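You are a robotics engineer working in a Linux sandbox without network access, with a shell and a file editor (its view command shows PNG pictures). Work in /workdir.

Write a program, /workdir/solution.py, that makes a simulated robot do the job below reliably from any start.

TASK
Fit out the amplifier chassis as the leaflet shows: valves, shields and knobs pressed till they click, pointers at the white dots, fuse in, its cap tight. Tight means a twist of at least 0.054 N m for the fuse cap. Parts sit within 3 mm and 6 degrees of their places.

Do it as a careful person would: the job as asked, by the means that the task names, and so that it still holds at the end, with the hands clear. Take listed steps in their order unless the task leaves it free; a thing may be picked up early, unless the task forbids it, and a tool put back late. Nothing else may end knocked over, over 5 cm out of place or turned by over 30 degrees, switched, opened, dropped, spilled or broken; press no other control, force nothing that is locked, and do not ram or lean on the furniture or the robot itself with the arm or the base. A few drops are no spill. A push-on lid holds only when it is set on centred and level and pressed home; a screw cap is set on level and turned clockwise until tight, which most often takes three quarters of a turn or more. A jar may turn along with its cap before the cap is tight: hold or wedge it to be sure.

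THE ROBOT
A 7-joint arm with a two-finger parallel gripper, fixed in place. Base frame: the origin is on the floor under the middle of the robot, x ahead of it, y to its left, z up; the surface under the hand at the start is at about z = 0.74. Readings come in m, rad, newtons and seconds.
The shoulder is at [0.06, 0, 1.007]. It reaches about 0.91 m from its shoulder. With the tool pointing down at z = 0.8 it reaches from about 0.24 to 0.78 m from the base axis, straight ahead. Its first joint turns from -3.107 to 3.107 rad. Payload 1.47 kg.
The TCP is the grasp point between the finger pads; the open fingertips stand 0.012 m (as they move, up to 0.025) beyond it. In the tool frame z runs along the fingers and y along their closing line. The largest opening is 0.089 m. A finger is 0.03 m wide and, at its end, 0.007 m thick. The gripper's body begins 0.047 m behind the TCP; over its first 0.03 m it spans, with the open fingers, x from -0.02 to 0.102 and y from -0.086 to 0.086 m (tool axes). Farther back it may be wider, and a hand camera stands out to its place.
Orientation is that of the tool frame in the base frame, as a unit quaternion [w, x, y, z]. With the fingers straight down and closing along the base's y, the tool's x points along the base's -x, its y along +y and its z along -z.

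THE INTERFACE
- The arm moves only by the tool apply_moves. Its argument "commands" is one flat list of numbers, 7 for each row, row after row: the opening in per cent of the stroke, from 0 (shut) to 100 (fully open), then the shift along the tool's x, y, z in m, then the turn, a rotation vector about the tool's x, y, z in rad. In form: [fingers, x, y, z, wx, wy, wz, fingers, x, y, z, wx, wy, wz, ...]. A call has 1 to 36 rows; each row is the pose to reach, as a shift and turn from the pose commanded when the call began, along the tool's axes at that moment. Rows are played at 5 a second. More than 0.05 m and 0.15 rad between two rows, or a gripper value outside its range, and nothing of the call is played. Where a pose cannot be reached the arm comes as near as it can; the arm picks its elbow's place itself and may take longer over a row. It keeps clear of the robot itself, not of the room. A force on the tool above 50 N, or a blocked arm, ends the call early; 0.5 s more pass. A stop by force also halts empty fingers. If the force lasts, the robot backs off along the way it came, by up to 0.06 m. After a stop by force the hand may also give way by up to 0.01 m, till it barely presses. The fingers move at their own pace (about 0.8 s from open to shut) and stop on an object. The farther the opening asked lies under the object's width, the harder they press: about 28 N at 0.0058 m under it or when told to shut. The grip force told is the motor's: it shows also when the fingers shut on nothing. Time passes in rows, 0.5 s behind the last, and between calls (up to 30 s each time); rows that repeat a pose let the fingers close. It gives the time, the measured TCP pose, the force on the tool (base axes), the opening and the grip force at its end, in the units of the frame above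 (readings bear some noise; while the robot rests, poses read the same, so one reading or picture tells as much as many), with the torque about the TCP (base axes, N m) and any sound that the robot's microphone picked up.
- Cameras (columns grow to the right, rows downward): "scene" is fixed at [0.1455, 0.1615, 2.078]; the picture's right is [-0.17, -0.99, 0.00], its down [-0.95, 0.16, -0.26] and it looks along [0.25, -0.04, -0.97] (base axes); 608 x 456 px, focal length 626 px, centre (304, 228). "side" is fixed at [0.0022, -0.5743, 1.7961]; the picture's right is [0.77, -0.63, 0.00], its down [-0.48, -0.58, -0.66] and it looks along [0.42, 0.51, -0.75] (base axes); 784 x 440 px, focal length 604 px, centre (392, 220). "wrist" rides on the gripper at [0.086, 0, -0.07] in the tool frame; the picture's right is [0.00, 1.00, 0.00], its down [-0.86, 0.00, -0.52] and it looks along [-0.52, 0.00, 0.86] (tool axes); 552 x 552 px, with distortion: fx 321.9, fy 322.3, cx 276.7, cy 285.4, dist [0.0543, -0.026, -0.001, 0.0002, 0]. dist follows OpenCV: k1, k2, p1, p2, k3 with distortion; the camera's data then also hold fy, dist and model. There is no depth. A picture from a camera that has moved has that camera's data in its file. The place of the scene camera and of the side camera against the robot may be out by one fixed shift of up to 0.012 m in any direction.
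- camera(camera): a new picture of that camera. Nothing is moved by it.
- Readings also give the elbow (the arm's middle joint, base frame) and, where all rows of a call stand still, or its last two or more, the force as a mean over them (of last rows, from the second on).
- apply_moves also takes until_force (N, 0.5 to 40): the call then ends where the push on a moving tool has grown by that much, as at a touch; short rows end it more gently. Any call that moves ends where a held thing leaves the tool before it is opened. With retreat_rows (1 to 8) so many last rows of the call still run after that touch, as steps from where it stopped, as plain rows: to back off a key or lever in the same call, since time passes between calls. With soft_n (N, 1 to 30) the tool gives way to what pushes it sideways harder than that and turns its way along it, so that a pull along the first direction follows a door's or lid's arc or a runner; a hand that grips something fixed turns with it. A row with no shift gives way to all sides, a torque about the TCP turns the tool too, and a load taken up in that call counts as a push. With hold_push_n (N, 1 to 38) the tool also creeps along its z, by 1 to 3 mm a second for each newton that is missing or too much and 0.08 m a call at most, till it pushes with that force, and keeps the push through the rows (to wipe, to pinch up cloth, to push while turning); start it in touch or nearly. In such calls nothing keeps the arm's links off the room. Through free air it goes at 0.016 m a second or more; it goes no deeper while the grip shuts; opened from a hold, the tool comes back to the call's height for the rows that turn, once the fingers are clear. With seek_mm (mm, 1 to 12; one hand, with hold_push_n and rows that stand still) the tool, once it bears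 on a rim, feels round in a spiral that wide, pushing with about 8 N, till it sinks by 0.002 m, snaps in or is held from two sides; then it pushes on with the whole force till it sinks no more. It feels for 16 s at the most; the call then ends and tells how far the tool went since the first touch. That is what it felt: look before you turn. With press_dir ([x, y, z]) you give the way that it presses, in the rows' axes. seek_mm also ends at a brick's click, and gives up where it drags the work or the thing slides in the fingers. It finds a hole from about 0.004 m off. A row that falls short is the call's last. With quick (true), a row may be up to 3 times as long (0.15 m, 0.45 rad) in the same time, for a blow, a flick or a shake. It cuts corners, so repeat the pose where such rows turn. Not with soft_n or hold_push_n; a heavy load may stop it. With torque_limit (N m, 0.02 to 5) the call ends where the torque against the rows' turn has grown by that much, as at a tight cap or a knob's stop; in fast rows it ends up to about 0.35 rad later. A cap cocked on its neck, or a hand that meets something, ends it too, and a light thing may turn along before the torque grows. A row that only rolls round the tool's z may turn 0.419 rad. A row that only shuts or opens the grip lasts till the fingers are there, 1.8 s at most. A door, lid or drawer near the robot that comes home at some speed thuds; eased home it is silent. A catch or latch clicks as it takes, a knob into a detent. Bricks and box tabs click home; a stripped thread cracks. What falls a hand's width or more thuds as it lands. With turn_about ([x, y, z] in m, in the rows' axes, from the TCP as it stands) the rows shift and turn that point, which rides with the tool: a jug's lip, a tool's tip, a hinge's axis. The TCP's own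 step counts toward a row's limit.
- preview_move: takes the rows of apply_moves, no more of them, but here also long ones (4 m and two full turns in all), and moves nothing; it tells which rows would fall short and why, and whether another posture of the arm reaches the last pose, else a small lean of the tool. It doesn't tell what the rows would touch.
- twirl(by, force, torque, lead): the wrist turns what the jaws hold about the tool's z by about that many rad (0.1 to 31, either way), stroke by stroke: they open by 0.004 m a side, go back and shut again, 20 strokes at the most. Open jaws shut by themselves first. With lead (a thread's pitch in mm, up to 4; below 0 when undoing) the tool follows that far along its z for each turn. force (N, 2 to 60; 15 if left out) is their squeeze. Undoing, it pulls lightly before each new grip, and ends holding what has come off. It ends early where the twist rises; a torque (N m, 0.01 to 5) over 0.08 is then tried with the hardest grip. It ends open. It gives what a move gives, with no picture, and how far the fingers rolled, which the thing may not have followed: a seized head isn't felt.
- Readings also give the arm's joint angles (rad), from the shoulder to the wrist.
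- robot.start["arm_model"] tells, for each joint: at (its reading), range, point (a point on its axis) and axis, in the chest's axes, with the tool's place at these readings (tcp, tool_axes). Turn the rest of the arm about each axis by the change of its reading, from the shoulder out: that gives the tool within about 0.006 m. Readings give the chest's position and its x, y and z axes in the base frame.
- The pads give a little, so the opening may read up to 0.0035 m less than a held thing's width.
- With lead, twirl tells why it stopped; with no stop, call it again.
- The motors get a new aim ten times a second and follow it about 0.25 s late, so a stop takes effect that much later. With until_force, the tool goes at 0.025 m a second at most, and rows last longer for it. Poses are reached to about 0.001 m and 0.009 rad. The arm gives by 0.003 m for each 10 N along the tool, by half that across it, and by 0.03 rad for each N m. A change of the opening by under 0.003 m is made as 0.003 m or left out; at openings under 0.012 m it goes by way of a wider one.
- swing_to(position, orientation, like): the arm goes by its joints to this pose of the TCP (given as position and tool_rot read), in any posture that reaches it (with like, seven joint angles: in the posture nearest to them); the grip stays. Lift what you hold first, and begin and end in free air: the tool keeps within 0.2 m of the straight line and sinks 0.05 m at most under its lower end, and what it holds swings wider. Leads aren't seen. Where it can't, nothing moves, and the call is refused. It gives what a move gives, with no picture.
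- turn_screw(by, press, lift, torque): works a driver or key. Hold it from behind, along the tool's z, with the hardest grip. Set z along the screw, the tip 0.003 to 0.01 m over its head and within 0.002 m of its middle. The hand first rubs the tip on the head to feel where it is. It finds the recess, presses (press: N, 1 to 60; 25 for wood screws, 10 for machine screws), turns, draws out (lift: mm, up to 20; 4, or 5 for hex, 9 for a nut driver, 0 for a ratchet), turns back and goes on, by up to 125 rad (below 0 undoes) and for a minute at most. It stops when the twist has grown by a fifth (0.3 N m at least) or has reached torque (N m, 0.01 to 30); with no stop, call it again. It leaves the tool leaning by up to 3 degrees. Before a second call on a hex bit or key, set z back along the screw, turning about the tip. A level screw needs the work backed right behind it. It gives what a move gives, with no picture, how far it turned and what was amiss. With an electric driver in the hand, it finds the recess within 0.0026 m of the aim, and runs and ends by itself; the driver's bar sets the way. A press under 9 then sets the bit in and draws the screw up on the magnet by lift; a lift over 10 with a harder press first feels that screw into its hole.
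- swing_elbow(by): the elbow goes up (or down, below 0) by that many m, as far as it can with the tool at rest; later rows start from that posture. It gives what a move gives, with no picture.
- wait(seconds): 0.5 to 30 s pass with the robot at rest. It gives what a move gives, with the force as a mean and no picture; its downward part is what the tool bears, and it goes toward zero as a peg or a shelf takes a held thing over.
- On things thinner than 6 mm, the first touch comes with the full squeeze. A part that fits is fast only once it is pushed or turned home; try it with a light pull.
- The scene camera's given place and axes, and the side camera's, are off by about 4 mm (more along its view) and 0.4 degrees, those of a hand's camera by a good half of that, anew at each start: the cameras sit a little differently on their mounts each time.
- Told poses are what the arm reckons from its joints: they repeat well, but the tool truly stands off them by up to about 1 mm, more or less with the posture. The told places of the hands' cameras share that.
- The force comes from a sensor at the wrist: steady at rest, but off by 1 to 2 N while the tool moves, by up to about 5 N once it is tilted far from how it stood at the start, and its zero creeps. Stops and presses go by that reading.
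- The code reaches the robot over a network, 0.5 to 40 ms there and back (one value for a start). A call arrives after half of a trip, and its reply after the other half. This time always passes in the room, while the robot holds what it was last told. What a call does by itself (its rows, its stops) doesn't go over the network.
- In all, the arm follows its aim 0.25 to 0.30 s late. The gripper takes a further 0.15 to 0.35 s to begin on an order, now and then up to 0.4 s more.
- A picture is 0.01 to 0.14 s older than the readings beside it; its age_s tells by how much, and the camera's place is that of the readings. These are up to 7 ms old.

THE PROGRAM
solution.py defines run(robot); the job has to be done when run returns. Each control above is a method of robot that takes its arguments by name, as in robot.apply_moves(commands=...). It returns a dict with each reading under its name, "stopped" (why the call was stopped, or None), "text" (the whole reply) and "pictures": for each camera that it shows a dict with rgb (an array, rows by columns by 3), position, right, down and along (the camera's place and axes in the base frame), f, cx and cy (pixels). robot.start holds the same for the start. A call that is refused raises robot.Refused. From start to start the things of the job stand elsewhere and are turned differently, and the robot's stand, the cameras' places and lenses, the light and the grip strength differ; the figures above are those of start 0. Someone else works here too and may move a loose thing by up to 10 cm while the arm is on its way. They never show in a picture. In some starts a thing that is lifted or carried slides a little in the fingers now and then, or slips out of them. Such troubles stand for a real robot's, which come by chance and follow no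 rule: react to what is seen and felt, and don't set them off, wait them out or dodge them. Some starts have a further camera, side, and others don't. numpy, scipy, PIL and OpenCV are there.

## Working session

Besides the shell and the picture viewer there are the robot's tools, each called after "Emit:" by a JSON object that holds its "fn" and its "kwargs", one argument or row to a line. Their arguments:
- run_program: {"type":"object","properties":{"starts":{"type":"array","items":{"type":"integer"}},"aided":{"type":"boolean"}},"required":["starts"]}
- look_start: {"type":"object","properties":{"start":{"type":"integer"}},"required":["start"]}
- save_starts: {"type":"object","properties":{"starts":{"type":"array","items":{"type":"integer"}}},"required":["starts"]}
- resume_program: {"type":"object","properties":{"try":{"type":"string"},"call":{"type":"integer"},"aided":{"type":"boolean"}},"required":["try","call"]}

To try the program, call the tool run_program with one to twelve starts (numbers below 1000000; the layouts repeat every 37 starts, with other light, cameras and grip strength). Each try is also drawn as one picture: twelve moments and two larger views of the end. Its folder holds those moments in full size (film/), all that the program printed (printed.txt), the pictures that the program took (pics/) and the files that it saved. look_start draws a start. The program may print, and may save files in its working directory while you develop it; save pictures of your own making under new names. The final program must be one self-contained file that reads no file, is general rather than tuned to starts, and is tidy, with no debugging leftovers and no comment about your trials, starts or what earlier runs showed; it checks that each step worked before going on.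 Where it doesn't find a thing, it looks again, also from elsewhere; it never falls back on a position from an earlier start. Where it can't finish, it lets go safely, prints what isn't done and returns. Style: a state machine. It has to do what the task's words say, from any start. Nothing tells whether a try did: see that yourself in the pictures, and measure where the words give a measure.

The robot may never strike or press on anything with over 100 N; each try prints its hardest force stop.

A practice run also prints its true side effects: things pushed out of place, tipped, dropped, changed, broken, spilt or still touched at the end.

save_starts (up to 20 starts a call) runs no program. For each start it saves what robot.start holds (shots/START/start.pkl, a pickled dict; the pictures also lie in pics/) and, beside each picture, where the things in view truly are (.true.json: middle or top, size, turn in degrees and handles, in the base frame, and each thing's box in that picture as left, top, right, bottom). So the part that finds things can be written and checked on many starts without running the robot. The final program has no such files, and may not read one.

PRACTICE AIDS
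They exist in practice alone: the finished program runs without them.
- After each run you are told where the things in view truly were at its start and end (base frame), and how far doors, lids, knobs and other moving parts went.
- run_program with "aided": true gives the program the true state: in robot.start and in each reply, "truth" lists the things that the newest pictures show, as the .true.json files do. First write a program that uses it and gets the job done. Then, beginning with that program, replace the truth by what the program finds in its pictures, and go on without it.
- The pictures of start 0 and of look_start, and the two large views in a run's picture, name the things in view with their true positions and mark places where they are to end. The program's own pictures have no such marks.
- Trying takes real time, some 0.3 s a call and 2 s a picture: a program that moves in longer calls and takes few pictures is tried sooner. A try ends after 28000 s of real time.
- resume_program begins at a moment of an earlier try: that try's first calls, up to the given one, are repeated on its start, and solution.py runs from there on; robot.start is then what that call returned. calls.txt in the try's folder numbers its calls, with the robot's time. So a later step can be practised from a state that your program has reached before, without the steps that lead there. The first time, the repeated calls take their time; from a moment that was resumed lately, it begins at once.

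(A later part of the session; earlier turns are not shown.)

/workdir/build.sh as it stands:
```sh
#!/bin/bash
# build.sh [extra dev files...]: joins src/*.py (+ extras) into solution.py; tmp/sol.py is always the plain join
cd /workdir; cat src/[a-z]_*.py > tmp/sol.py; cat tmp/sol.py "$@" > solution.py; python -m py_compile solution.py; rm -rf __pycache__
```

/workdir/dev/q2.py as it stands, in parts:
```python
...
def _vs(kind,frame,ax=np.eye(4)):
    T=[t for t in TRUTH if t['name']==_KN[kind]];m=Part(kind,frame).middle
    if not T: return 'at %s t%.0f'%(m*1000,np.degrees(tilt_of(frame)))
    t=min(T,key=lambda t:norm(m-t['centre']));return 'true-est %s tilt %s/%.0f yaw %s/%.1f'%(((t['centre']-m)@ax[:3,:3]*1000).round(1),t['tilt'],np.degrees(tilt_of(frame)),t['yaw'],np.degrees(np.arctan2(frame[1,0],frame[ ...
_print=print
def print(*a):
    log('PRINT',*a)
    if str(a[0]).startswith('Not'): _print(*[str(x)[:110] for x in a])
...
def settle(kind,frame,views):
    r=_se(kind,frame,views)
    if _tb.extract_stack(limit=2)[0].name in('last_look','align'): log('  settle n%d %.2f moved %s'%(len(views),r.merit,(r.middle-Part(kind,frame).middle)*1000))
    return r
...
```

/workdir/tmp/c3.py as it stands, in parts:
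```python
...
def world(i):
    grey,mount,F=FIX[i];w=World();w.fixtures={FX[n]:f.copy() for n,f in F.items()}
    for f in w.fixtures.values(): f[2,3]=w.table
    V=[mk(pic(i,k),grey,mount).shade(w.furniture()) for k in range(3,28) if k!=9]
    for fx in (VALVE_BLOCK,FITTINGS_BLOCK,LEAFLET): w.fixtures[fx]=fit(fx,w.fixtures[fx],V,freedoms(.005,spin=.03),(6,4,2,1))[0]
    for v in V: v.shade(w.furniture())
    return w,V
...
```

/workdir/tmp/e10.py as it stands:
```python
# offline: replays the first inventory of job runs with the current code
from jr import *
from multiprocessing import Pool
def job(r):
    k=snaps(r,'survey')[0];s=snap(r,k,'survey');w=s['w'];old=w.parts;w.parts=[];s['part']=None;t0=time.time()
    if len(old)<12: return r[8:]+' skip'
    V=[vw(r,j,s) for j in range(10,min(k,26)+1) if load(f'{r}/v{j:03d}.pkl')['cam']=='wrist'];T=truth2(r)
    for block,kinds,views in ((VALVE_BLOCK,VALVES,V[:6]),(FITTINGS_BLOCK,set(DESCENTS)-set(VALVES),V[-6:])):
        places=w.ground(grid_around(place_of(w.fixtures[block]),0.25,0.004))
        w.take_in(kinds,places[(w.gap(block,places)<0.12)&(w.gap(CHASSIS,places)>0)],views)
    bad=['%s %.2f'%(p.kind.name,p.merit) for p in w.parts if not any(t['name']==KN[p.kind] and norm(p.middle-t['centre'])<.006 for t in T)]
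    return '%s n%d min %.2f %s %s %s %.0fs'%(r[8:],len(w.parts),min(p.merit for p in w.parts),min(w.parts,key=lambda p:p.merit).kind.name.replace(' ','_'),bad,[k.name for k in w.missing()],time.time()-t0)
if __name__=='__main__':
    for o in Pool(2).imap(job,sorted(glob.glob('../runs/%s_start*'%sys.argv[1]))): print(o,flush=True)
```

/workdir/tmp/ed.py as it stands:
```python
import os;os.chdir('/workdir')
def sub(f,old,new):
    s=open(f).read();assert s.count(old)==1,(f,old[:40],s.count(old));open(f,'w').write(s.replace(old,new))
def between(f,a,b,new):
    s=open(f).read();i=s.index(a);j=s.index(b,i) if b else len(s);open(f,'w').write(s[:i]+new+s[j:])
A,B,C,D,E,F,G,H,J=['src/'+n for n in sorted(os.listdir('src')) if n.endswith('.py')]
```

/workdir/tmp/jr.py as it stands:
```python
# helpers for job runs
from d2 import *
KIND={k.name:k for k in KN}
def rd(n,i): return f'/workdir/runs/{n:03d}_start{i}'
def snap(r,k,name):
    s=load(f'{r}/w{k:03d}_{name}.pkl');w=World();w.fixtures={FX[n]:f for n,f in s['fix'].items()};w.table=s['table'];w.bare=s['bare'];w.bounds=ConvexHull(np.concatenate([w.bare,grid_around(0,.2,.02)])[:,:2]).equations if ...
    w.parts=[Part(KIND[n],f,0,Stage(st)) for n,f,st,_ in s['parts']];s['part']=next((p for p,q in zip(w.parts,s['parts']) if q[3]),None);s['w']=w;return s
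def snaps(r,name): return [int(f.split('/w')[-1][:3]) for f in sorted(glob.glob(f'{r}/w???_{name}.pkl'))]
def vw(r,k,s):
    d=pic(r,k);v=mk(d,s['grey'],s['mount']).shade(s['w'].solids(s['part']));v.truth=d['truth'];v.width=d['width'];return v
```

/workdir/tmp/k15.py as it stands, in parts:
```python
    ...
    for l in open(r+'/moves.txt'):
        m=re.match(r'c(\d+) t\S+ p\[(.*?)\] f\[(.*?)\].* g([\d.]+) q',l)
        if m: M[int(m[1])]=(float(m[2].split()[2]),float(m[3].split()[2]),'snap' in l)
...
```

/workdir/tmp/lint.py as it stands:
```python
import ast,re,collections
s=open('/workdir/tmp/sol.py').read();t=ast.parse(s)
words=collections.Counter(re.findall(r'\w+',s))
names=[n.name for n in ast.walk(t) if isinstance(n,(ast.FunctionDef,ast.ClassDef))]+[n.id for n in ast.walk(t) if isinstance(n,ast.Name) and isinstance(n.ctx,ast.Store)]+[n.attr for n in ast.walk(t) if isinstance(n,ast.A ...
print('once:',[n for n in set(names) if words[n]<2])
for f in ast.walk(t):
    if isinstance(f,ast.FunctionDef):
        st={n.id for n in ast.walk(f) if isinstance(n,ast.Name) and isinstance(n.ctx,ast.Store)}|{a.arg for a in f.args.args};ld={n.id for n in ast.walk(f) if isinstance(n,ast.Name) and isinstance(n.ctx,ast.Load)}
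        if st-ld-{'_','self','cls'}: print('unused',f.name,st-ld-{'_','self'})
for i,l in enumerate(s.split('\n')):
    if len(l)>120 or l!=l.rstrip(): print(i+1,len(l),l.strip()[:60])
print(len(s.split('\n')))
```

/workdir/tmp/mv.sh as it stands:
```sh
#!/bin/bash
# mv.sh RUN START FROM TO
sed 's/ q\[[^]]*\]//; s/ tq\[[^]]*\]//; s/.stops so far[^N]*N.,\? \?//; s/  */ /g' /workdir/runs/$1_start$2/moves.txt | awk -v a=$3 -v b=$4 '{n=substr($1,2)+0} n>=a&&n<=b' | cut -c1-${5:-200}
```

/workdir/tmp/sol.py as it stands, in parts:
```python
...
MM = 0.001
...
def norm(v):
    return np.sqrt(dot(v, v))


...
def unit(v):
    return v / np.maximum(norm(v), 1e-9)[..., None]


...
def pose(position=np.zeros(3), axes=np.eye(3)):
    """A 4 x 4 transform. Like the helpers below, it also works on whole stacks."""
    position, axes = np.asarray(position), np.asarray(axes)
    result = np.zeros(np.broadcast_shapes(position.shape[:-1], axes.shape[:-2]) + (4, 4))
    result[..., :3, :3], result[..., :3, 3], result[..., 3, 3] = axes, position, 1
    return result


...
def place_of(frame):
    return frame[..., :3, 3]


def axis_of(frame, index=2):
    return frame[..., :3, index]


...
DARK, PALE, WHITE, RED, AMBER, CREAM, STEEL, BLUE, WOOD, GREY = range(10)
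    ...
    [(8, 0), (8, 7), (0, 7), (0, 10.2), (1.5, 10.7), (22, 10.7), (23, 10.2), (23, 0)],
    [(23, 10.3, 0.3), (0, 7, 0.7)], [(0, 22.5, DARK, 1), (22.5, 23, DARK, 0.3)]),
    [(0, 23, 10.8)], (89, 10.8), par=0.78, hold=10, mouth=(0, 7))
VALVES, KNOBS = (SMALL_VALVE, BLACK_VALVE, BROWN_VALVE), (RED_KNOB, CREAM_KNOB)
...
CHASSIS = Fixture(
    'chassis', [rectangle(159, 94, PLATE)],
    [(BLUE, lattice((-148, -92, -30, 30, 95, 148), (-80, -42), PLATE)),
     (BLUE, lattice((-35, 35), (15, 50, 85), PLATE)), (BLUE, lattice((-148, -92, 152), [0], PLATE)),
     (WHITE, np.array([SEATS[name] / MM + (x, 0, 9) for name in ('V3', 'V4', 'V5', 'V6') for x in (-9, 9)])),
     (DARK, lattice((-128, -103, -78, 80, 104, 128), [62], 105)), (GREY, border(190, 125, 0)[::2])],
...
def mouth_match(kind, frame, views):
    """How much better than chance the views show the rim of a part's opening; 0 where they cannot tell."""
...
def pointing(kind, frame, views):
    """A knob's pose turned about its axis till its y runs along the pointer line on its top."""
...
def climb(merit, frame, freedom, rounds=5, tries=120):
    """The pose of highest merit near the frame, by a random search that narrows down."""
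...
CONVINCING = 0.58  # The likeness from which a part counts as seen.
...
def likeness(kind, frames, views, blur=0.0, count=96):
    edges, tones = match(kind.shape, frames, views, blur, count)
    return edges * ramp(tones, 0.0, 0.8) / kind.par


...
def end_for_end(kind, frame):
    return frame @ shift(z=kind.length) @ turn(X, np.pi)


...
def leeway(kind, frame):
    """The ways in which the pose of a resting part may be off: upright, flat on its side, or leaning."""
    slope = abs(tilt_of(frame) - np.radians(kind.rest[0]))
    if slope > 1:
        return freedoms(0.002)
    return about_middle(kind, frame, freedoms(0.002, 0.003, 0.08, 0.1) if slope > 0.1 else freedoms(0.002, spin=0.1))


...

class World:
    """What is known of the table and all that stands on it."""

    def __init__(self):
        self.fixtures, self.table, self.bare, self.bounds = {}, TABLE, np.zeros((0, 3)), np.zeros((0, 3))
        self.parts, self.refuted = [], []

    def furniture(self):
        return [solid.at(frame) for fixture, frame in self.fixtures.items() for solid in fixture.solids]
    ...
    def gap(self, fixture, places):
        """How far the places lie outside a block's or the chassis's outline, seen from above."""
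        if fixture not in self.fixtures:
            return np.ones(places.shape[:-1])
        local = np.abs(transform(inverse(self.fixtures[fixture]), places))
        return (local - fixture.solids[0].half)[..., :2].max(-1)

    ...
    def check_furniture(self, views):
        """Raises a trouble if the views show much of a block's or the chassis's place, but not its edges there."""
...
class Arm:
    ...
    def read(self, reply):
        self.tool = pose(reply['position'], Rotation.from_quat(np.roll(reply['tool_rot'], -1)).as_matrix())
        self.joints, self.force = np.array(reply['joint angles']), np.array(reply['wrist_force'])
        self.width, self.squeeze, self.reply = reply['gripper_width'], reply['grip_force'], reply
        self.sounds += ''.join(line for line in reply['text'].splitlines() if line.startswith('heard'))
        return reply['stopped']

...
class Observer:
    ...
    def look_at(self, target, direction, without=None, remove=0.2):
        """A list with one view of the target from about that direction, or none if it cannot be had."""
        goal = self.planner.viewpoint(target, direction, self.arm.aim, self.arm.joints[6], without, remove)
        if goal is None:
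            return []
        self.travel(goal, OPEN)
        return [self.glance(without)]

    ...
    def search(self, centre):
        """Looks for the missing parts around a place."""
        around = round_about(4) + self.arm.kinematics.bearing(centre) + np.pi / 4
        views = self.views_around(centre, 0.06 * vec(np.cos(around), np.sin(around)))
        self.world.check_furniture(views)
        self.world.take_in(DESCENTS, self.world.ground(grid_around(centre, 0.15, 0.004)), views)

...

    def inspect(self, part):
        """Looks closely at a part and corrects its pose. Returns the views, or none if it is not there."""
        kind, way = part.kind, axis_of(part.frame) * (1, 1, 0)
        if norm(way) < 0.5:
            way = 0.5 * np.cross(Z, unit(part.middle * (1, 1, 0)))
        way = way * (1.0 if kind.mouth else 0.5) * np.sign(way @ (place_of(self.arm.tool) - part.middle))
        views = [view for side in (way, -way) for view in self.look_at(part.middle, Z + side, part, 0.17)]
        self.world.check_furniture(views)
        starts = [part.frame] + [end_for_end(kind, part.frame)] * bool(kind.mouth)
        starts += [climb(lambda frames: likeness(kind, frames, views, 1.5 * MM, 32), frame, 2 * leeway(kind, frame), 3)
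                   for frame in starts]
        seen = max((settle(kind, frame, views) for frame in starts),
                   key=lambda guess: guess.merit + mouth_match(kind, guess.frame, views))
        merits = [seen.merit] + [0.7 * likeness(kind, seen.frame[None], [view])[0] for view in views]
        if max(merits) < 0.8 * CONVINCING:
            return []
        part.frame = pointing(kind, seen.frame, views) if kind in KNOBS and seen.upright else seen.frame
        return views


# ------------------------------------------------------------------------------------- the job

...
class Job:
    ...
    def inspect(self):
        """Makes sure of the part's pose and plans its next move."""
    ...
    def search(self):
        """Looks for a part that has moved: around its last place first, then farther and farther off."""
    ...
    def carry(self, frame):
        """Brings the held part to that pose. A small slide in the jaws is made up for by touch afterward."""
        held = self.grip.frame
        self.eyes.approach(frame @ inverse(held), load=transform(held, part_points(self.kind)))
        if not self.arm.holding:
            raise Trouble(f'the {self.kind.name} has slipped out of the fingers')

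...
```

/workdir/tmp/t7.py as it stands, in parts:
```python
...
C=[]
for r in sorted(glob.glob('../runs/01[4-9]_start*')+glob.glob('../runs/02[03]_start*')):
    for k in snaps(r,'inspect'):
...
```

```bash
cd /workdir/tmp && cat > p1.py <<'E'
from ed import *
sub(B,"[(23, 10.3, 0.3), (0, 7, 0.7)], [(0, 22.5, DARK, 1), (22.5, 23, DARK, 0.3)]","[(23, 10.5, 1.5), (0, 7, 0.7)], [(0, 22.5, DARK, 1), (22.5, 23, DARK, 0.15)]")
between(H,"    def inspect(self, part):",None,'''    def inspect(self, part):
        """Looks closely at a part, in doubt from two more sides, and corrects its pose.

        Returns the views, or none if it is not there.
        """
        kind, way, views = part.kind, axis_of(part.frame) * (1, 1, 0), []
        if norm(way) < 0.5:
            way = 0.5 * np.cross(Z, unit(part.middle * (1, 1, 0)))
        way = way * (1.0 if kind.mouth else 0.5) * np.sign(way @ (place_of(self.arm.tool) - part.middle))
        for lean in (way, 0.7 * unit(np.cross(Z, way))):
            views += [view for side in (lean, -lean) for view in self.look_at(part.middle, Z + side, part, 0.17)]
            self.world.check_furniture(views)
            seen = recognise(kind, part.frame, views)
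            merits = [seen.merit] + [0.7 * likeness(kind, seen.frame[None], [view])[0] for view in views]
            if max(merits) > 0.8 * CONVINCING:
                part.frame = pointing(kind, seen.frame, views) if kind in KNOBS and seen.upright else seen.frame
                return views
        return []


''')
sub(D,"class World:",'''def recognise(kind, frame, views):
    """As settle, but from a rougher pose, in which an open part may also be the wrong way round."""
    starts = [frame] + [end_for_end(kind, frame)] * bool(kind.mouth)
    starts += [climb(lambda frames: likeness(kind, frames, views, 1.5 * MM, 32), start, 2 * leeway(kind, start), 3)
               for start in starts]
    return max((settle(kind, start, views) for start in starts),
               key=lambda guess: guess.merit + mouth_match(kind, guess.frame, views))


class World:''')
E
python p1.py && cd .. && ./build.sh && python tmp/lint.py; sed -n '40,$p' dev/q2.py; cd tmp; timeout 560 python e10.py '01[4568]' > e10.out; grep -v "n12 .* \[\] \[\]" e10.out; wc -l e10.out; grep cap e10.out | cut -d' ' -f1,4,5
```

```text
once: ['screw', 'press', 'align', 'set_down', 'choose', 'recover', 'withdraw', '__post_init__']
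1991
    if _tb.extract_stack(limit=2)[0].name in('last_look','align'): log('  settle n%d %.2f moved %s'%(len(views),r.merit,(r.middle-Part(kind,frame).middle)*1000))
    return r
def run(robot):
    j=Job(robot)
    try:
        j.run()
        j.eyes.look_at(transform(j.world.fixtures[CHASSIS],vec(0,-.02,.13)),rotate(j.world.fixtures[CHASSIS],vec(0,-.4,1)))
    except Exception: log(_tb.format_exc());_print('CRASH')
    import resource;log('END steps left',len(j.steps),'MB',resource.getrusage(0).ru_maxrss//1000);_print('steps left',len(j.steps),'t',_N['clock'])
_cf=World.check_furniture
def _chk(self,views):
    s=''
    for fixture in (CHASSIS, VALVE_BLOCK, FITTINGS_BLOCK):
        f,n=sum(np.ravel(v.edge_match(*fixture.marks(self.fixtures[fixture][None],v.eye,96)[:2],.7*MM)) for v in views)+np.zeros(2)
        if n>.1: s+=' %s %.2f/%.2f'%(fixture.name[:3],f/n,n)
    log('  furn',s);return _cf(self,views)
World.check_furniture=_chk
_ins=Observer.inspect
def _insp(self,part):
    r=_ins(self,part)
    if r: log('  seen n%d %.2f mouth %.2f'%(len(r),likeness(part.kind,part.frame[None],r)[0],mouth_match(part.kind,part.frame,r)))
    return r
Observer.inspect=_insp
014_start1 skip
015_start16 skip
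31 e10.out
014_start21 0.90 fuse_cap
015_start1 0.90 fuse_cap
016_start3 0.93 fuse_cap
018_start17 0.89 fuse_cap
018_start30 0.90 fuse_cap
```

```bash
cd /workdir && ./build.sh dev/hook.py dev/q2.py
```

```text
(no output)
```

Emit:
{"fn": "run_program", "kwargs": {
  "starts": [214,215,216,217,218,219,220],
  "aided": true
}}

```text
start 214: the program ran to its end; ended at 1208 s after 623 calls; force stops 2, the hardest at 50 N; side effects: none; picture: runs/024_start214/film.png
truly, at the start (base frame, m): amplifier chassis middle [0.287, 0.443, 0.796], turned 48.0 degrees; amplifier fuse middle [0.444, 0.205, 0.761], turned -47.0 degrees; small valve middle [0.219, 0.71, 0.75], turned 10.0 degrees; small valve middle [0.074, 0.654, 0.784], turned -45.0 degrees; small valve middle [0.14, 0.546, 0.751], turned -155.0 degrees; valve shield middle [0.528, 0.327, 0.77], turned 133.0 degrees; valve shield middle [0.585, 0.24, 0.787], turned -47.0 degrees; black output valve middle [0.12, 0.7, 0.795], turned -45.0 degrees; black output valve middle [0.028, 0.608, 0.795], turned -45.0 degrees; brown rectifier valve middle [0.124, 0.605, 0.792], turned -45.0 degrees; red knob middle [0.537, 0.196, 0.766], turned 3.0 degrees; cream knob middle [0.489, 0.248, 0.766], turned -117.0 degrees; fuse cap middle [0.47, 0.133, 0.767], turned 6.0 degrees; valve block middle [0.099, 0.629, 0.751], turned -45.0 degrees; amplifier leaflet middle [0.51, 0.664, 0.873], turned -50.0 degrees
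truly, at the end (base frame, m): amplifier chassis middle [0.287, 0.443, 0.796], turned 48.0 degrees; small valve middle [0.291, 0.439, 0.825], turned 113.0 degrees; small valve middle [0.21, 0.348, 0.825], turned 78.0 degrees; small valve middle [0.251, 0.393, 0.825], turned -85.0 degrees; valve shield middle [0.251, 0.393, 0.827], turned -113.0 degrees; valve shield middle [0.21, 0.347, 0.827], turned 22.0 degrees; black output valve middle [0.371, 0.535, 0.842], turned 68.0 degrees; black output valve middle [0.33, 0.489, 0.842], turned 118.0 degrees; brown rectifier valve middle [0.241, 0.483, 0.839], turned 118.0 degrees; red knob middle [0.254, 0.309, 0.807], turned 48.0 degrees; cream knob middle [0.294, 0.355, 0.807], turned 49.0 degrees; fuse cap middle [0.418, 0.495, 0.81], turned 87.0 degrees; valve block middle [0.099, 0.629, 0.751], turned -45.0 degrees; fittings block middle [0.513, 0.222, 0.748], turned -47.0 degrees; amplifier leaflet middle [0.51, 0.664, 0.873], turned -50.0 degrees
steps left 0 t 1207.5

start 215: the program ran to its end; ended at 1202 s after 647 calls; force stops 1, the hardest at 50 N; side effects: none; picture: runs/024_start215/film.png
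truly, at the start (base frame, m): amplifier chassis middle [0.225, 0.496, 0.796], turned 43.0 degrees; amplifier fuse middle [0.402, 0.267, 0.761], turned -45.0 degrees; small valve middle [0.218, 0.739, 0.751], turned -141.0 degrees; small valve middle [0.05, 0.679, 0.784], turned -44.0 degrees; small valve middle [0.054, 0.584, 0.784], turned -44.0 degrees; valve shield middle [0.466, 0.51, 0.754], turned 89.0 degrees; valve shield middle [0.542, 0.307, 0.787], turned -45.0 degrees; black output valve middle [0.095, 0.726, 0.795], turned -44.0 degrees; black output valve middle [-0.028, 0.524, 0.756], turned -62.0 degrees; brown rectifier valve middle [0.1, 0.63, 0.792], turned -44.0 degrees; red knob middle [0.495, 0.261, 0.766], turned 5.0 degrees; cream knob middle [0.438, 0.372, 0.75], turned 11.0 degrees; fuse cap middle [0.431, 0.188, 0.767], turned -60.0 degrees; valve block middle [0.075, 0.655, 0.751], turned -44.0 degrees
truly, at the end (base frame, m): amplifier chassis middle [0.225, 0.496, 0.796], turned 43.0 degrees; small valve middle [0.229, 0.492, 0.825], turned 36.0 degrees; small valve middle [0.185, 0.45, 0.825], turned 83.0 degrees; small valve middle [0.14, 0.409, 0.825], turned 102.0 degrees; valve shield middle [0.185, 0.45, 0.827], turned -177.0 degrees; valve shield middle [0.14, 0.409, 0.827], turned 168.0 degrees; black output valve middle [0.273, 0.536, 0.843], turned 37.0 degrees; black output valve middle [0.319, 0.58, 0.842], turned -67.0 degrees; brown rectifier valve middle [0.185, 0.54, 0.839], turned 133.0 degrees; red knob middle [0.179, 0.366, 0.807], turned 42.0 degrees; cream knob middle [0.224, 0.408, 0.807], turned 43.0 degrees; fuse cap middle [0.361, 0.535, 0.81], turned 26.0 degrees; valve block middle [0.075, 0.655, 0.751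], turned -44.0 degrees; fittings block middle [0.471, 0.286, 0.748], turned -45.0 degrees; amplifier leaflet middle [0.542, 0.619, 0.873], turned -52.0 degrees
steps left 0 t 1202.0

start 216: the program ran to its end; ended at 6166 s after 3155 calls; force stops 0; side effects: va big0 broken; picture: runs/024_start216/film.png
truly, at the start (base frame, m): amplifier chassis middle [0.272, 0.484, 0.796], turned -45.0 degrees; amplifier fuse middle [0.384, 0.257, 0.761], turned -45.0 degrees; small valve middle [0.174, 0.652, 0.751], turned -62.0 degrees; small valve middle [0.044, 0.707, 0.784], turned -48.0 degrees; small valve middle [0.08, 0.578, 0.751], turned -147.0 degrees; valve shield middle [0.409, 0.371, 0.754], turned 136.0 degrees; valve shield middle [0.591, 0.342, 0.754], turned 38.0 degrees; black output valve middle [0.093, 0.751, 0.795], turned -48.0 degrees; black output valve middle [-0.004, 0.664, 0.795], turned -48.0 degrees; brown rectifier valve middle [0.091, 0.655, 0.792], turned -48.0 degrees; red knob middle [0.477, 0.251, 0.766], turned 5.0 degrees; cream knob middle [0.428, 0.301, 0.766], turned -115.0 degrees; fuse cap middle [0.401, 0.19, 0.767], turned -92.0 degrees
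truly, at the end (base frame, m): amplifier chassis middle [0.272, 0.484, 0.796], turned -45.0 degrees; amplifier fuse middle [0.384, 0.257, 0.761], turned -45.0 degrees; small valve middle [0.268, 0.48, 0.825], turned -31.0 degrees; small valve middle [0.182, 0.567, 0.825], turned -89.0 degrees; small valve middle [0.225, 0.524, 0.826], turned -20.0 degrees; valve shield middle [0.182, 0.566, 0.827], turned -75.0 degrees; valve shield middle [0.225, 0.523, 0.827], turned -126.0 degrees; black output valve middle [9.961, 7.735, -60.01], turned -117.0 degrees; black output valve middle [0.315, 0.438, 0.842], turned -45.0 degrees; brown rectifier valve middle [0.314, 0.527, 0.839], turned -45.0 degrees; red knob middle [0.477, 0.251, 0.766], turned 5.0 degrees; cream knob middle [0.428, 0.301, 0.766], turned -115.0 degrees; fuse cap middle [0.401, 0.19, 0.767], turned -92.0 degrees; amplifier leaflet middle [0.473, 0.654, 0.873], turned -30.0 degrees; fittings block middle [0.452, 0.276, 0.748], turned -45.0 degrees; valve block middle [0.068, 0.681, 0.751], turned -48.0 degrees
Not done: the black valve at V5.
Not done: the red knob at VOLUME.
Not done: the cream knob at TONE.
Not done: the fuse at FUSE.
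Not done: the fuse cap at FUSE.
steps left 5 t 6165.8

start 217: the program ran to its end; ended at 1290 s after 668 calls; force stops 1, the hardest at 50 N; side effects: none; picture: runs/024_start217/film.png
truly, at the start (base frame, m): amplifier chassis middle [0.445, -0.05, 0.796], turned -59.0 degrees; amplifier fuse middle [0.4, -0.289, 0.761], turned -89.0 degrees; small valve middle [0.524, 0.19, 0.784], turned -90.0 degrees; small valve middle [0.458, 0.26, 0.784], turned -90.0 degrees; small valve middle [0.394, 0.189, 0.784], turned -90.0 degrees; valve shield middle [0.527, -0.287, 0.787], turned -89.0 degrees; valve shield middle [0.528, -0.357, 0.787], turned -89.0 degrees; black output valve middle [0.523, 0.26, 0.795], turned -90.0 degrees; black output valve middle [0.332, 0.26, 0.755], turned -176.0 degrees; brown rectifier valve middle [0.459, 0.19, 0.792], turned -90.0 degrees; red knob middle [0.463, -0.358, 0.766], turned -39.0 degrees; cream knob middle [0.462, -0.288, 0.766], turned -159.0 degrees; fuse cap middle [0.341, -0.353, 0.751], turned 85.0 degrees; fittings block middle [0.463, -0.323, 0.748], turned -89.0 degrees
truly, at the end (base frame, m): amplifier chassis middle [0.445, -0.05, 0.796], turned -59.0 degrees; small valve middle [0.44, -0.053, 0.825], turned -81.0 degrees; small valve middle [0.409, -0.001, 0.825], turned -106.0 degrees; small valve middle [0.378, 0.052, 0.825], turned -82.0 degrees; valve shield middle [0.378, 0.052, 0.827], turned 81.0 degrees; valve shield middle [0.409, -0.001, 0.827], turned -105.0 degrees; black output valve middle [0.475, -0.105, 0.842], turned 41.0 degrees; black output valve middle [0.507, -0.159, 0.842], turned 125.0 degrees; brown rectifier valve middle [0.496, -0.019,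 0.839], turned -59.0 degrees; red knob middle [0.328, 0.022, 0.807], turned -62.0 degrees; cream knob middle [0.359, -0.03, 0.807], turned -60.0 degrees; fuse cap middle [0.454, -0.191, 0.81], turned -2.0 degrees; valve block middle [0.458, 0.225, 0.751], turned -90.0 degrees; fittings block middle [0.463, -0.323, 0.748], turned -89.0 degrees; amplifier leaflet middle [0.805, -0.127, 0.873], turned -81.0 degrees
steps left 0 t 1289.7

start 218: the program ran to its end; ended at 1345 s after 699 calls; force stops 0; side effects: none; picture: runs/024_start218/film.png
truly, at the start (base frame, m): amplifier chassis middle [0.252, 0.48, 0.796], turned 55.0 degrees; amplifier fuse middle [0.375, 0.253, 0.761], turned -49.0 degrees; small valve middle [0.126, 0.698, 0.784], turned -40.0 degrees; small valve middle [0.031, 0.693, 0.784], turned -40.0 degrees; small valve middle [0.043, 0.598, 0.784], turned -40.0 degrees; valve shield middle [0.436, 0.381, 0.763], turned 137.0 degrees; valve shield middle [0.517, 0.284, 0.787], turned -49.0 degrees; black output valve middle [0.073, 0.743, 0.795], turned -40.0 degrees; black output valve middle [-0.026, 0.58, 0.756], turned 86.0 degrees; brown rectifier valve middle [0.084, 0.648, 0.792], turned -40.0 degrees; red knob middle [0.468, 0.241, 0.766], turned 1.0 degrees; cream knob middle [0.422, 0.294, 0.766], turned -119.0 degrees; fuse cap middle [0.434, 0.111, 0.751], turned -22.0 degrees; fittings block middle [0.445, 0.267, 0.748], turned -49.0 degrees; amplifier leaflet middle [0.544, 0.669, 0.873], turned -50.0 degrees
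truly, at the end (base frame, m): amplifier chassis middle [0.252, 0.48, 0.796], turned 55.0 degrees; small valve middle [0.257, 0.477, 0.825], turned -85.0 degrees; small valve middle [0.222, 0.427, 0.825], turned 68.0 degrees; small valve middle [0.187, 0.377, 0.826], turned 107.0 degrees; valve shield middle [0.222, 0.427, 0.827], turned 157.0 degrees; valve shield middle [0.187, 0.377, 0.827], turned 156.0 degrees; black output valve middle [0.29, 0.53, 0.842], turned -145.0 degrees; black output valve middle [0.325, 0.582, 0.843], turned -100.0 degrees; brown rectifier valve middle [0.203, 0.514, 0.839], turned 125.0 degrees; red knob middle [0.234, 0.343, 0.807], turned 54.0 degrees; cream knob middle [0.269, 0.393, 0.807], turned 53.0 degrees; fuse cap middle [0.377, 0.546, 0.81], turned -47.0 degrees; fittings block middle [0.445, 0.267, 0.748], turned -49.0 degrees; amplifier leaflet middle [0.544, 0.669, 0.873], turned -50.0 degrees; valve block middle [0.058, 0.671, 0.751], turned -40.0 degrees
steps left 0 t 1344.7

start 219: the program ran to its end; ended at 1102 s after 586 calls; force stops 0; side effects: none; picture: runs/024_start219/film.png
truly, at the start (base frame, m): amplifier chassis middle [0.306, 0.431, 0.796], turned 57.0 degrees; amplifier fuse middle [0.419, 0.221, 0.761], turned -45.0 degrees; small valve middle [0.177, 0.699, 0.784], turned -46.0 degrees; small valve middle [0.082, 0.704, 0.784], turned -46.0 degrees; small valve middle [0.084, 0.609, 0.784], turned -46.0 degrees; valve shield middle [0.458, 0.441, 0.754], turned -51.0 degrees; valve shield middle [0.559, 0.262, 0.787], turned -45.0 degrees; black output valve middle [0.128, 0.75, 0.795], turned -46.0 degrees; black output valve middle [0.035, 0.659, 0.795],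 turned -46.0 degrees; brown rectifier valve middle [0.13, 0.654, 0.792], turned -46.0 degrees; red knob middle [0.513, 0.216, 0.766], turned 5.0 degrees; cream knob middle [0.45, 0.327, 0.75], turned 179.0 degrees; fuse cap middle [0.432, 0.135, 0.751], turned -80.0 degrees; valve block middle [0.106, 0.679, 0.751], turned -46.0 degrees
truly, at the end (base frame, m): amplifier chassis middle [0.306, 0.431, 0.796], turned 57.0 degrees; amplifier fuse middle [0.428, 0.503, 0.801], turned 117.0 degrees; small valve middle [0.311, 0.428, 0.825], turned -156.0 degrees; small valve middle [0.278, 0.377, 0.825], turned -123.0 degrees; small valve middle [0.245, 0.325, 0.825], turned 87.0 degrees; valve shield middle [0.278, 0.377, 0.827], turned -132.0 degrees; valve shield middle [0.245, 0.325, 0.827], turned -7.0 degrees; black output valve middle [0.375, 0.536, 0.842], turned -173.0 degrees; black output valve middle [0.341, 0.483, 0.842], turned 117.0 degrees; brown rectifier valve middle [0.255, 0.463, 0.839], turned 117.0 degrees; red knob middle [0.294, 0.294, 0.807], turned 58.0 degrees; cream knob middle [0.327, 0.345, 0.807], turned 57.0 degrees; fuse cap middle [0.428, 0.503, 0.81], turned -170.0 degrees; fittings block middle [0.488, 0.241, 0.748], turned -45.0 degrees; amplifier leaflet middle [0.487, 0.693, 0.873], turned -48.0 degrees; valve block middle [0.106, 0.68, 0.751], turned -46.0 degrees
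steps left 0 t 1101.9

start 220: the program ran to its end; ended at 1151 s after 603 calls; force stops 0; side effects: none; picture: runs/024_start220/film.png
truly, at the start (base frame, m): amplifier chassis middle [0.412, 0.461, 0.796], turned 64.0 degrees; amplifier fuse middle [0.575, 0.21, 0.761], turned -38.0 degrees; small valve middle [0.344, 0.74, 0.751], turned -132.0 degrees; small valve middle [0.209, 0.653, 0.784], turned -44.0 degrees; small valve middle [0.215, 0.558, 0.784], turned -44.0 degrees; valve shield middle [0.654, 0.31, 0.787], turned -38.0 degrees; valve shield middle [0.708, 0.266, 0.787], turned -38.0 degrees; black output valve middle [0.254, 0.7, 0.795], turned -44.0 degrees; black output valve middle [0.164, 0.606, 0.795], turned -44.0 degrees; brown rectifier valve middle [0.259, 0.605, 0.792], turned -44.0 degrees; red knob middle [0.668, 0.215, 0.766], turned 12.0 degrees; cream knob middle [0.612, 0.351, 0.751], turned 20.0 degrees; fuse cap middle [0.63, 0.167, 0.767], turned -38.0 degrees; valve block middle [0.234, 0.629, 0.751], turned -44.0 degrees
truly, at the end (base frame, m): amplifier chassis middle [0.412, 0.461, 0.796], turned 64.0 degrees; small valve middle [0.418, 0.458, 0.825], turned 31.0 degrees; small valve middle [0.391, 0.404, 0.825], turned 60.0 degrees; small valve middle [0.364, 0.349, 0.825], turned 74.0 degrees; valve shield middle [0.364, 0.349, 0.827], turned 55.0 degrees; valve shield middle [0.391, 0.404, 0.827], turned 55.0 degrees; black output valve middle [0.47, 0.573, 0.842], turned 52.0 degrees; black output valve middle [0.442, 0.516, 0.842], turned 104.0 degrees; brown rectifier valve middle [0.358, 0.487, 0.84], turned 121.0 degrees; red knob middle [0.416, 0.323, 0.807], turned 64.0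 degrees; cream knob middle [0.443, 0.378, 0.807], turned 63.0 degrees; fuse cap middle [0.525, 0.546, 0.81], turned 19.0 degrees; valve block middle [0.234, 0.629, 0.751], turned -44.0 degrees; fittings block middle [0.641, 0.237, 0.748], turned -38.0 degrees; amplifier leaflet middle [0.692, 0.638, 0.873], turned -42.0 degrees
steps left 0 t 1150.6
```

```bash
cd /workdir; grep -c leant runs/024_start*/moves.txt | tr '\n' ' '; for s in 214 215 217 218 219 220; do grep -h PRINT runs/024_start$s/log.txt | grep -v Done | cut -c1-110 | sed "s/^/$s /"; done; grep -h PRINT runs/024_start216/log.txt | head -12 | cut -c1-130; awk '/== black valve V4/{f=1} f' runs/024_start216/log.txt | grep -v " furn \| settle \| seen " | sed 's/ ([0-9]*s)//; s/true-est//g; s/  */ /g; s/^\[[0-9]* /[/' | cut -c1-140 | head -36; grep -n "heard" runs/024_start216/moves.txt | grep -v "snap'" | cut -c1-220 | head
```

```text
runs/024_start214/moves.txt:0 runs/024_start215/moves.txt:0 runs/024_start216/moves.txt:0 runs/024_start217/moves.txt:0 runs/024_start218/moves.txt:0 runs/024_start219/moves.txt:0 runs/024_start220/moves.txt:0 217 [363 c203 p45] PRINT insert: stopped in row 5: the held thing left the tool; the commanded pose is now the mea
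217 [702 c391 p70] PRINT pick: the fingers met something on their way to the black valve
218 [672 c379 p60] PRINT insert: stopped in row 5: the held thing left the tool; the commanded pose is now the mea
[163 c83 p30] PRINT Done: the small valve at V1.
[267 c139 p37] PRINT Done: the small valve at V2.
[476 c241 p56] PRINT Done: the small valve at V3.
[554 c276 p62] PRINT set_down: stopped in row 1: the held thing left the tool; the commanded pose is now the measured one
[695 c346 p73] PRINT Done: the shield at V1.
[739 c366 p76] PRINT set_down: stopped in row 15: the held thing left the tool; the commanded pose is now the measured one
[971 c485 p103] PRINT Done: the shield at V2.
[1032 c527 p107] PRINT Done: the brown valve at V6.
[1095 c568 p111] PRINT Done: the black valve at V4.
[1119 c580 p114] PRINT insert: stopped in row 4: the held thing left the tool; the commanded pose is now the measured one
[1408 c725 p174] PRINT choose: no black valve was found
[1749 c901 p245] PRINT survey: no clear way for the arm
[c527 p107] choose ======== black valve V4
[c533 p109] inspect [ 0.5 -1. -0.1] tilt 0/0 yaw -48.0/-48.3 -> SET_IN lean 0 slant 0 w 28 cost 0.3
[c536 p110] last_look [ 0.3 -0.7 -0.1] tilt 0/0 yaw -48.0/-48.3
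[c540 p110] is_fast False
[c540 p110] pick 
[c543 p110] carry w 28.8 g16 [377.7 64. 81.8] tilt 0/0 yaw -48.0/-44.9 plan [377.7 64. 82.2] til
[c544 p111] check_chassis [272.6 485.05 739.37] -44.91
[c546 p111] height_of 12.3
[c551 p111] sinks 6.4
[c553 p111] insert 
[c556 p111] touch_top h 7.3
[c568 p111] PRINT Done: the black valve at V4.
[c568 p111] press 
[c568 p111] choose ======== black valve V5
[c572 p113] inspect [-0.1 -0.1 -0.1] tilt 0/0 yaw -48.0/-48.3 -> SET_IN lean 15 slant 15 w 28 cost 0.5
[c575 p114] last_look [-0. 0. -0.1] tilt 0/0 yaw -48.0/-48.3
[c579 p114] is_fast False
[c579 p114] pick 
[c580 p114] PRINT insert: stopped in row 4: the held thing left the tool; the commanded pose is now the measured one
[c580 p114] recover 
[c725 p174] search 
[c725 p174] PRINT choose: no black valve was found
[c725 p174] recover 
[c901 p245] PRINT survey: no clear way for the arm
[c901 p245] recover 
[c1088 p322] PRINT survey: no clear way for the arm
[c1088 p322] recover 
[c1275 p398] PRINT survey: no clear way for the arm
[c1275 p398] recover 
[c1459 p473] PRINT survey: no clear way for the arm
[c1459 p473] recover 
[c1648 p550] PRINT survey: no clear way for the arm
[c1648 p550] recover 
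[c1834 p625] PRINT survey: no clear way for the arm
[c1834 p625] recover 
[c2021 p701] PRINT survey: no clear way for the arm
291:c366 t739.6 p[574.2  30.3 950.6] f[ 0.3  0.2 -0.3] tq[0.02, 0.04, -0.04] w20.8 g0.2 q[ 0.46  0.05 -0.57  2.14  0.69  0.86  1.55] ['heard: thud', 'stopped in row 15: the held thing left the tool; the commanded pose is
469:c583 t1124.3 p[ 40.2 625.7 939.1] f[ 0.3 -0.1 -0.4] tq[0.06, 0.05, -0.02] w88.7 g0.1 q[ 1.58  0.29  0.04  1.91 -0.19  0.53 -0.44] ['heard: crash']
```

```bash
cd /workdir; tmp/mv.sh 024 216 576 583; grep -h -B1 "held thing left" runs/01[4-9]_start*/moves.txt runs/02[034]_start*/moves.txt | grep -c "held thing"; cd tmp; cat > e18.py <<'E'
# all natural slip-outs: which carry, grip, height, time
from pl import *
import re
for r in sorted(glob.glob('../runs/01[3-9]_start*')+glob.glob('../runs/02[03-9]_start*')):
    if not os.path.exists(r+'/log.txt'): continue
    L=open(r+'/log.txt').read().split('\n');M={l.split()[0]:l for l in open(r+'/moves.txt')};n=0
    for l in L:
        if '======' in l: part=l.split('== ')[1].split(' (')[0]
        if '-> ' in l: plan=l.split('-> ')[1].split(' cost')[0]
        if '] pick ' in l: n+=1;c0=l.split()[1]
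        if 'held thing left' in l or 'slipped out' in l:
            c=l.split()[1];P=lambda c:np.array(re.search(r'p\[(.*?)\]',M[c])[1].split(),float);T=lambda c:float(M[c].split()[1][1:])
            try: print(r[8:].replace('_start','/'),'pick#',n,part,plan,'dt %.1f up %.0f across %.0f'%(T(c)-T(c0),P(c)[2]-P(c0)[2]+30,norm((P(c)-P(c0))[:2])),re.search(r' g\S*',M[c0])[0],re.findall(r'heard: (\w+)',M[c]))
            except KeyError: print(r[8:],n,part,plan)
E
python e18.py
```

```text
c576 t1111.4 p[ 90.5 745.8 874.9] f[ 0.2 -0.1 -0.2] w50.0 g0.0 []
c577 t1114.7 p[ 90.7 745.5 824.5] f[ 0.2 -0.1 -0.1] w50.0 g0.0 []
c578 t1116.3 p[ 90.6 745.5 824.8] f[0. 0. 0.1] w28.5 g18.3 []
c579 t1118.0 p[ 90.4 745.4 855.2] f[ 0.2 0.4 -0.7] w28.5 g18.2 []
c580 t1119.4 p[ 91.2 745.6 949.2] f[ 0.2 0.2 -0.1] w21.5 g0.0 ['stopped in row 4: the held thing left the tool; the commanded pose is now the measured one']
c581 t1121.4 p[ 50.4 779.3 930. ] f[ 0.3 0. -0.2] w88.7 g0.1 []
c583 t1124.3 p[ 40.2 625.7 939.1] f[ 0.3 -0.1 -0.4] w88.7 g0.1 ['heard: crash']
19
013_start6 3 small valve V3 LAID_OUT lean 0 slant 90 w 21
014/21 pick# 13 red knob VOLUME SET_IN lean 0 slant 0 w 19 dt 4.7 up 161 across 299  g27.6 ['thud']
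014/21 pick# 19 cream knob TONE SET_IN lean 0 slant 0 w 19 dt 4.7 up 163 across 413  g28.0 ['thud']
014/24 pick# 2 small valve V2 LAID_OUT lean 0 slant 90 w 57 dt 1.7 up 162 across 1  g27.9 ['thud']
016/16 pick# 8 shield V2 STOOD_UP lean 30 slant 60 w 28 dt 1.2 up 107 across 1  g27.1 []
016/68 pick# 2 small valve V2 LAID_OUT lean 0 slant 90 w 57 dt 10.0 up 149 across 686  g22.0 ['thud']
016/68 pick# 4 small valve V3 LAID_OUT lean 10 slant 90 w 57 dt 5.0 up 165 across 401  g22.0 ['thud']
016/68 pick# 8 shield V1 STOOD_UP lean 45 slant 45 w 28 dt 1.6 up 162 across 1  g18.9 ['thud']
017/12 pick# 2 small valve V2 LAID_OUT lean 0 slant 90 w 57 dt 6.4 up 162 across 563  g27.3 ['thud']
017/12 pick# 3 small valve V2 LAID_OUT lean 0 slant 90 w 57 dt 11.2 up 125 across 821  g27.2 ['thud']
017/12 pick# 7 shield V2 STOOD_UP lean 30 slant 60 w 28 dt 1.8 up 162 across 0  g27.5 ['thud']
017/12 pick# 8 shield V2 STOOD_UP lean 60 slant 30 w 28 dt 11.1 up 40 across 302  g27.3 []
018/11 pick# 3 small valve V3 LAID_OUT lean 0 slant 90 w 57 dt 2.9 up 162 across 154  g17.3 ['thud']
019/34 pick# 5 shield V2 LAID_OUT lean 0 slant 90 w 62 dt 0.5 up 41 across 1  g0.8 []
020/39 pick# 6 shield V2 STOOD_UP lean 37 slant 38 w 28 dt 5.9 up 170 across 234  g27.8 ['thud']
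024/216 pick# 7 shield V1 STOOD_UP lean 45 slant 45 w 28 dt 0.6 up 40 across 1  g0.7 []
024/216 pick# 10 shield V2 STOOD_UP lean 60 slant 30 w 28 dt 9.0 up 180 across 299  g17.2 ['thud']
024/216 pick# 15 black valve V5 SET_IN lean 15 slant 15 w 28 dt 1.4 up 124 across 1  g18.2 []
024/217 pick# 5 shield V2 SET_IN lean 0 slant 0 w 28 dt 3.0 up 146 across 147  g24.7 ['thud']
024/218 pick# 9 black valve V5 SET_IN lean 33 slant 60 w 28 dt 1.5 up 140 across 0  g22.3 []
```

```bash
cd /workdir/tmp; cat > e19.py <<'E'
# how far slipped parts travelled
from pl import *
import re
for r in sorted(glob.glob('../runs/01[4-9]_start*')+glob.glob('../runs/02[03-9]_start*')):
    if not os.path.exists(r+'/log.txt'): continue
    L=open(r+'/log.txt').read().split('\n');M={l.split()[0]:l for l in open(r+'/moves.txt')}
    for l in L:
        if 'held thing left' in l or 'slipped out' in l:
            c=l.split()[1];k=int(l.split()[2][1:-1]);P=np.array(re.search(r'p\[(.*?)\]',M[c])[1].split(),float)
            ks=[j for j in snaps(r,'pick') if j>k]
            if not ks: continue
            s=snap(r,ks[0],'pick');p=s['part'];print('%s %s h%.0f d%.0f%s;'%(r[9:].replace('_start','/'),p.kind.name[:3],P[2]-740,norm((p.middle*1000-P)[:2]),'C'*int(s['w'].gap(CHASSIS,p.middle)<0)),end=' ')
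r=rd(24,216)
for k in (115,116): print([(t['centre'],t['tilt'],t['yaw']) for t in pic(r,k)['truth'] if 'black' in t['name']])
s=snap(r,114,'pick');b=s['w'].bare;H=ConvexHull(b[:,:2]).equations;print(np.sort(-(H[:,:2]@[.091,.745]+H[:,2]))[:6])
E
python e19.py; python - <<'E'
import cv2,numpy as np,glob,os
os.chdir('/workdir/tmp');from pl import *
r=rd(24,216);T=[cv2.resize(pic(r,k)['rgb'],(400,400),interpolation=cv2.INTER_AREA) for k in (115,116)]+[cv2.resize(pic(r,1)['rgb'],(533,400),interpolation=cv2.INTER_AREA)]
if os.path.exists('a.png'): os.remove('a.png')
cv2.imwrite('a.png',np.hstack(T)[...,::-1])
E
```

```text
14/21 red h195 d141; 14/21 cre h196 d224; 14/24 sma h192 d79; 16/16 shi h141 d47; 16/68 sma h178 d44; 16/68 sma h193 d152; 16/68 shi h194 d6; 17/12 sma h192 d670; 17/12 sma h154 d55; 17/12 shi h197 d41; 17/12 shi h70 d61; 18/11 sma h194 d70; 19/34 shi h69 d17; 20/39 shi h211 d229; 24/216 shi h71 d24; 24/216 shi h211 d211; 24/217 shi h217 d25; 24/218 bla h176 d25; [([0.001, 1.215, 0.699], 129, 41.0), ([0.315, 0.438, 0.842], 1, -45.0)]
[([9.961, 7.735, -60.01], 107, -117.0), ([0.315, 0.438, 0.842], 1, -45.0)]
[0.29 0.29 0.37 0.38 0.39 0.4 ]
```

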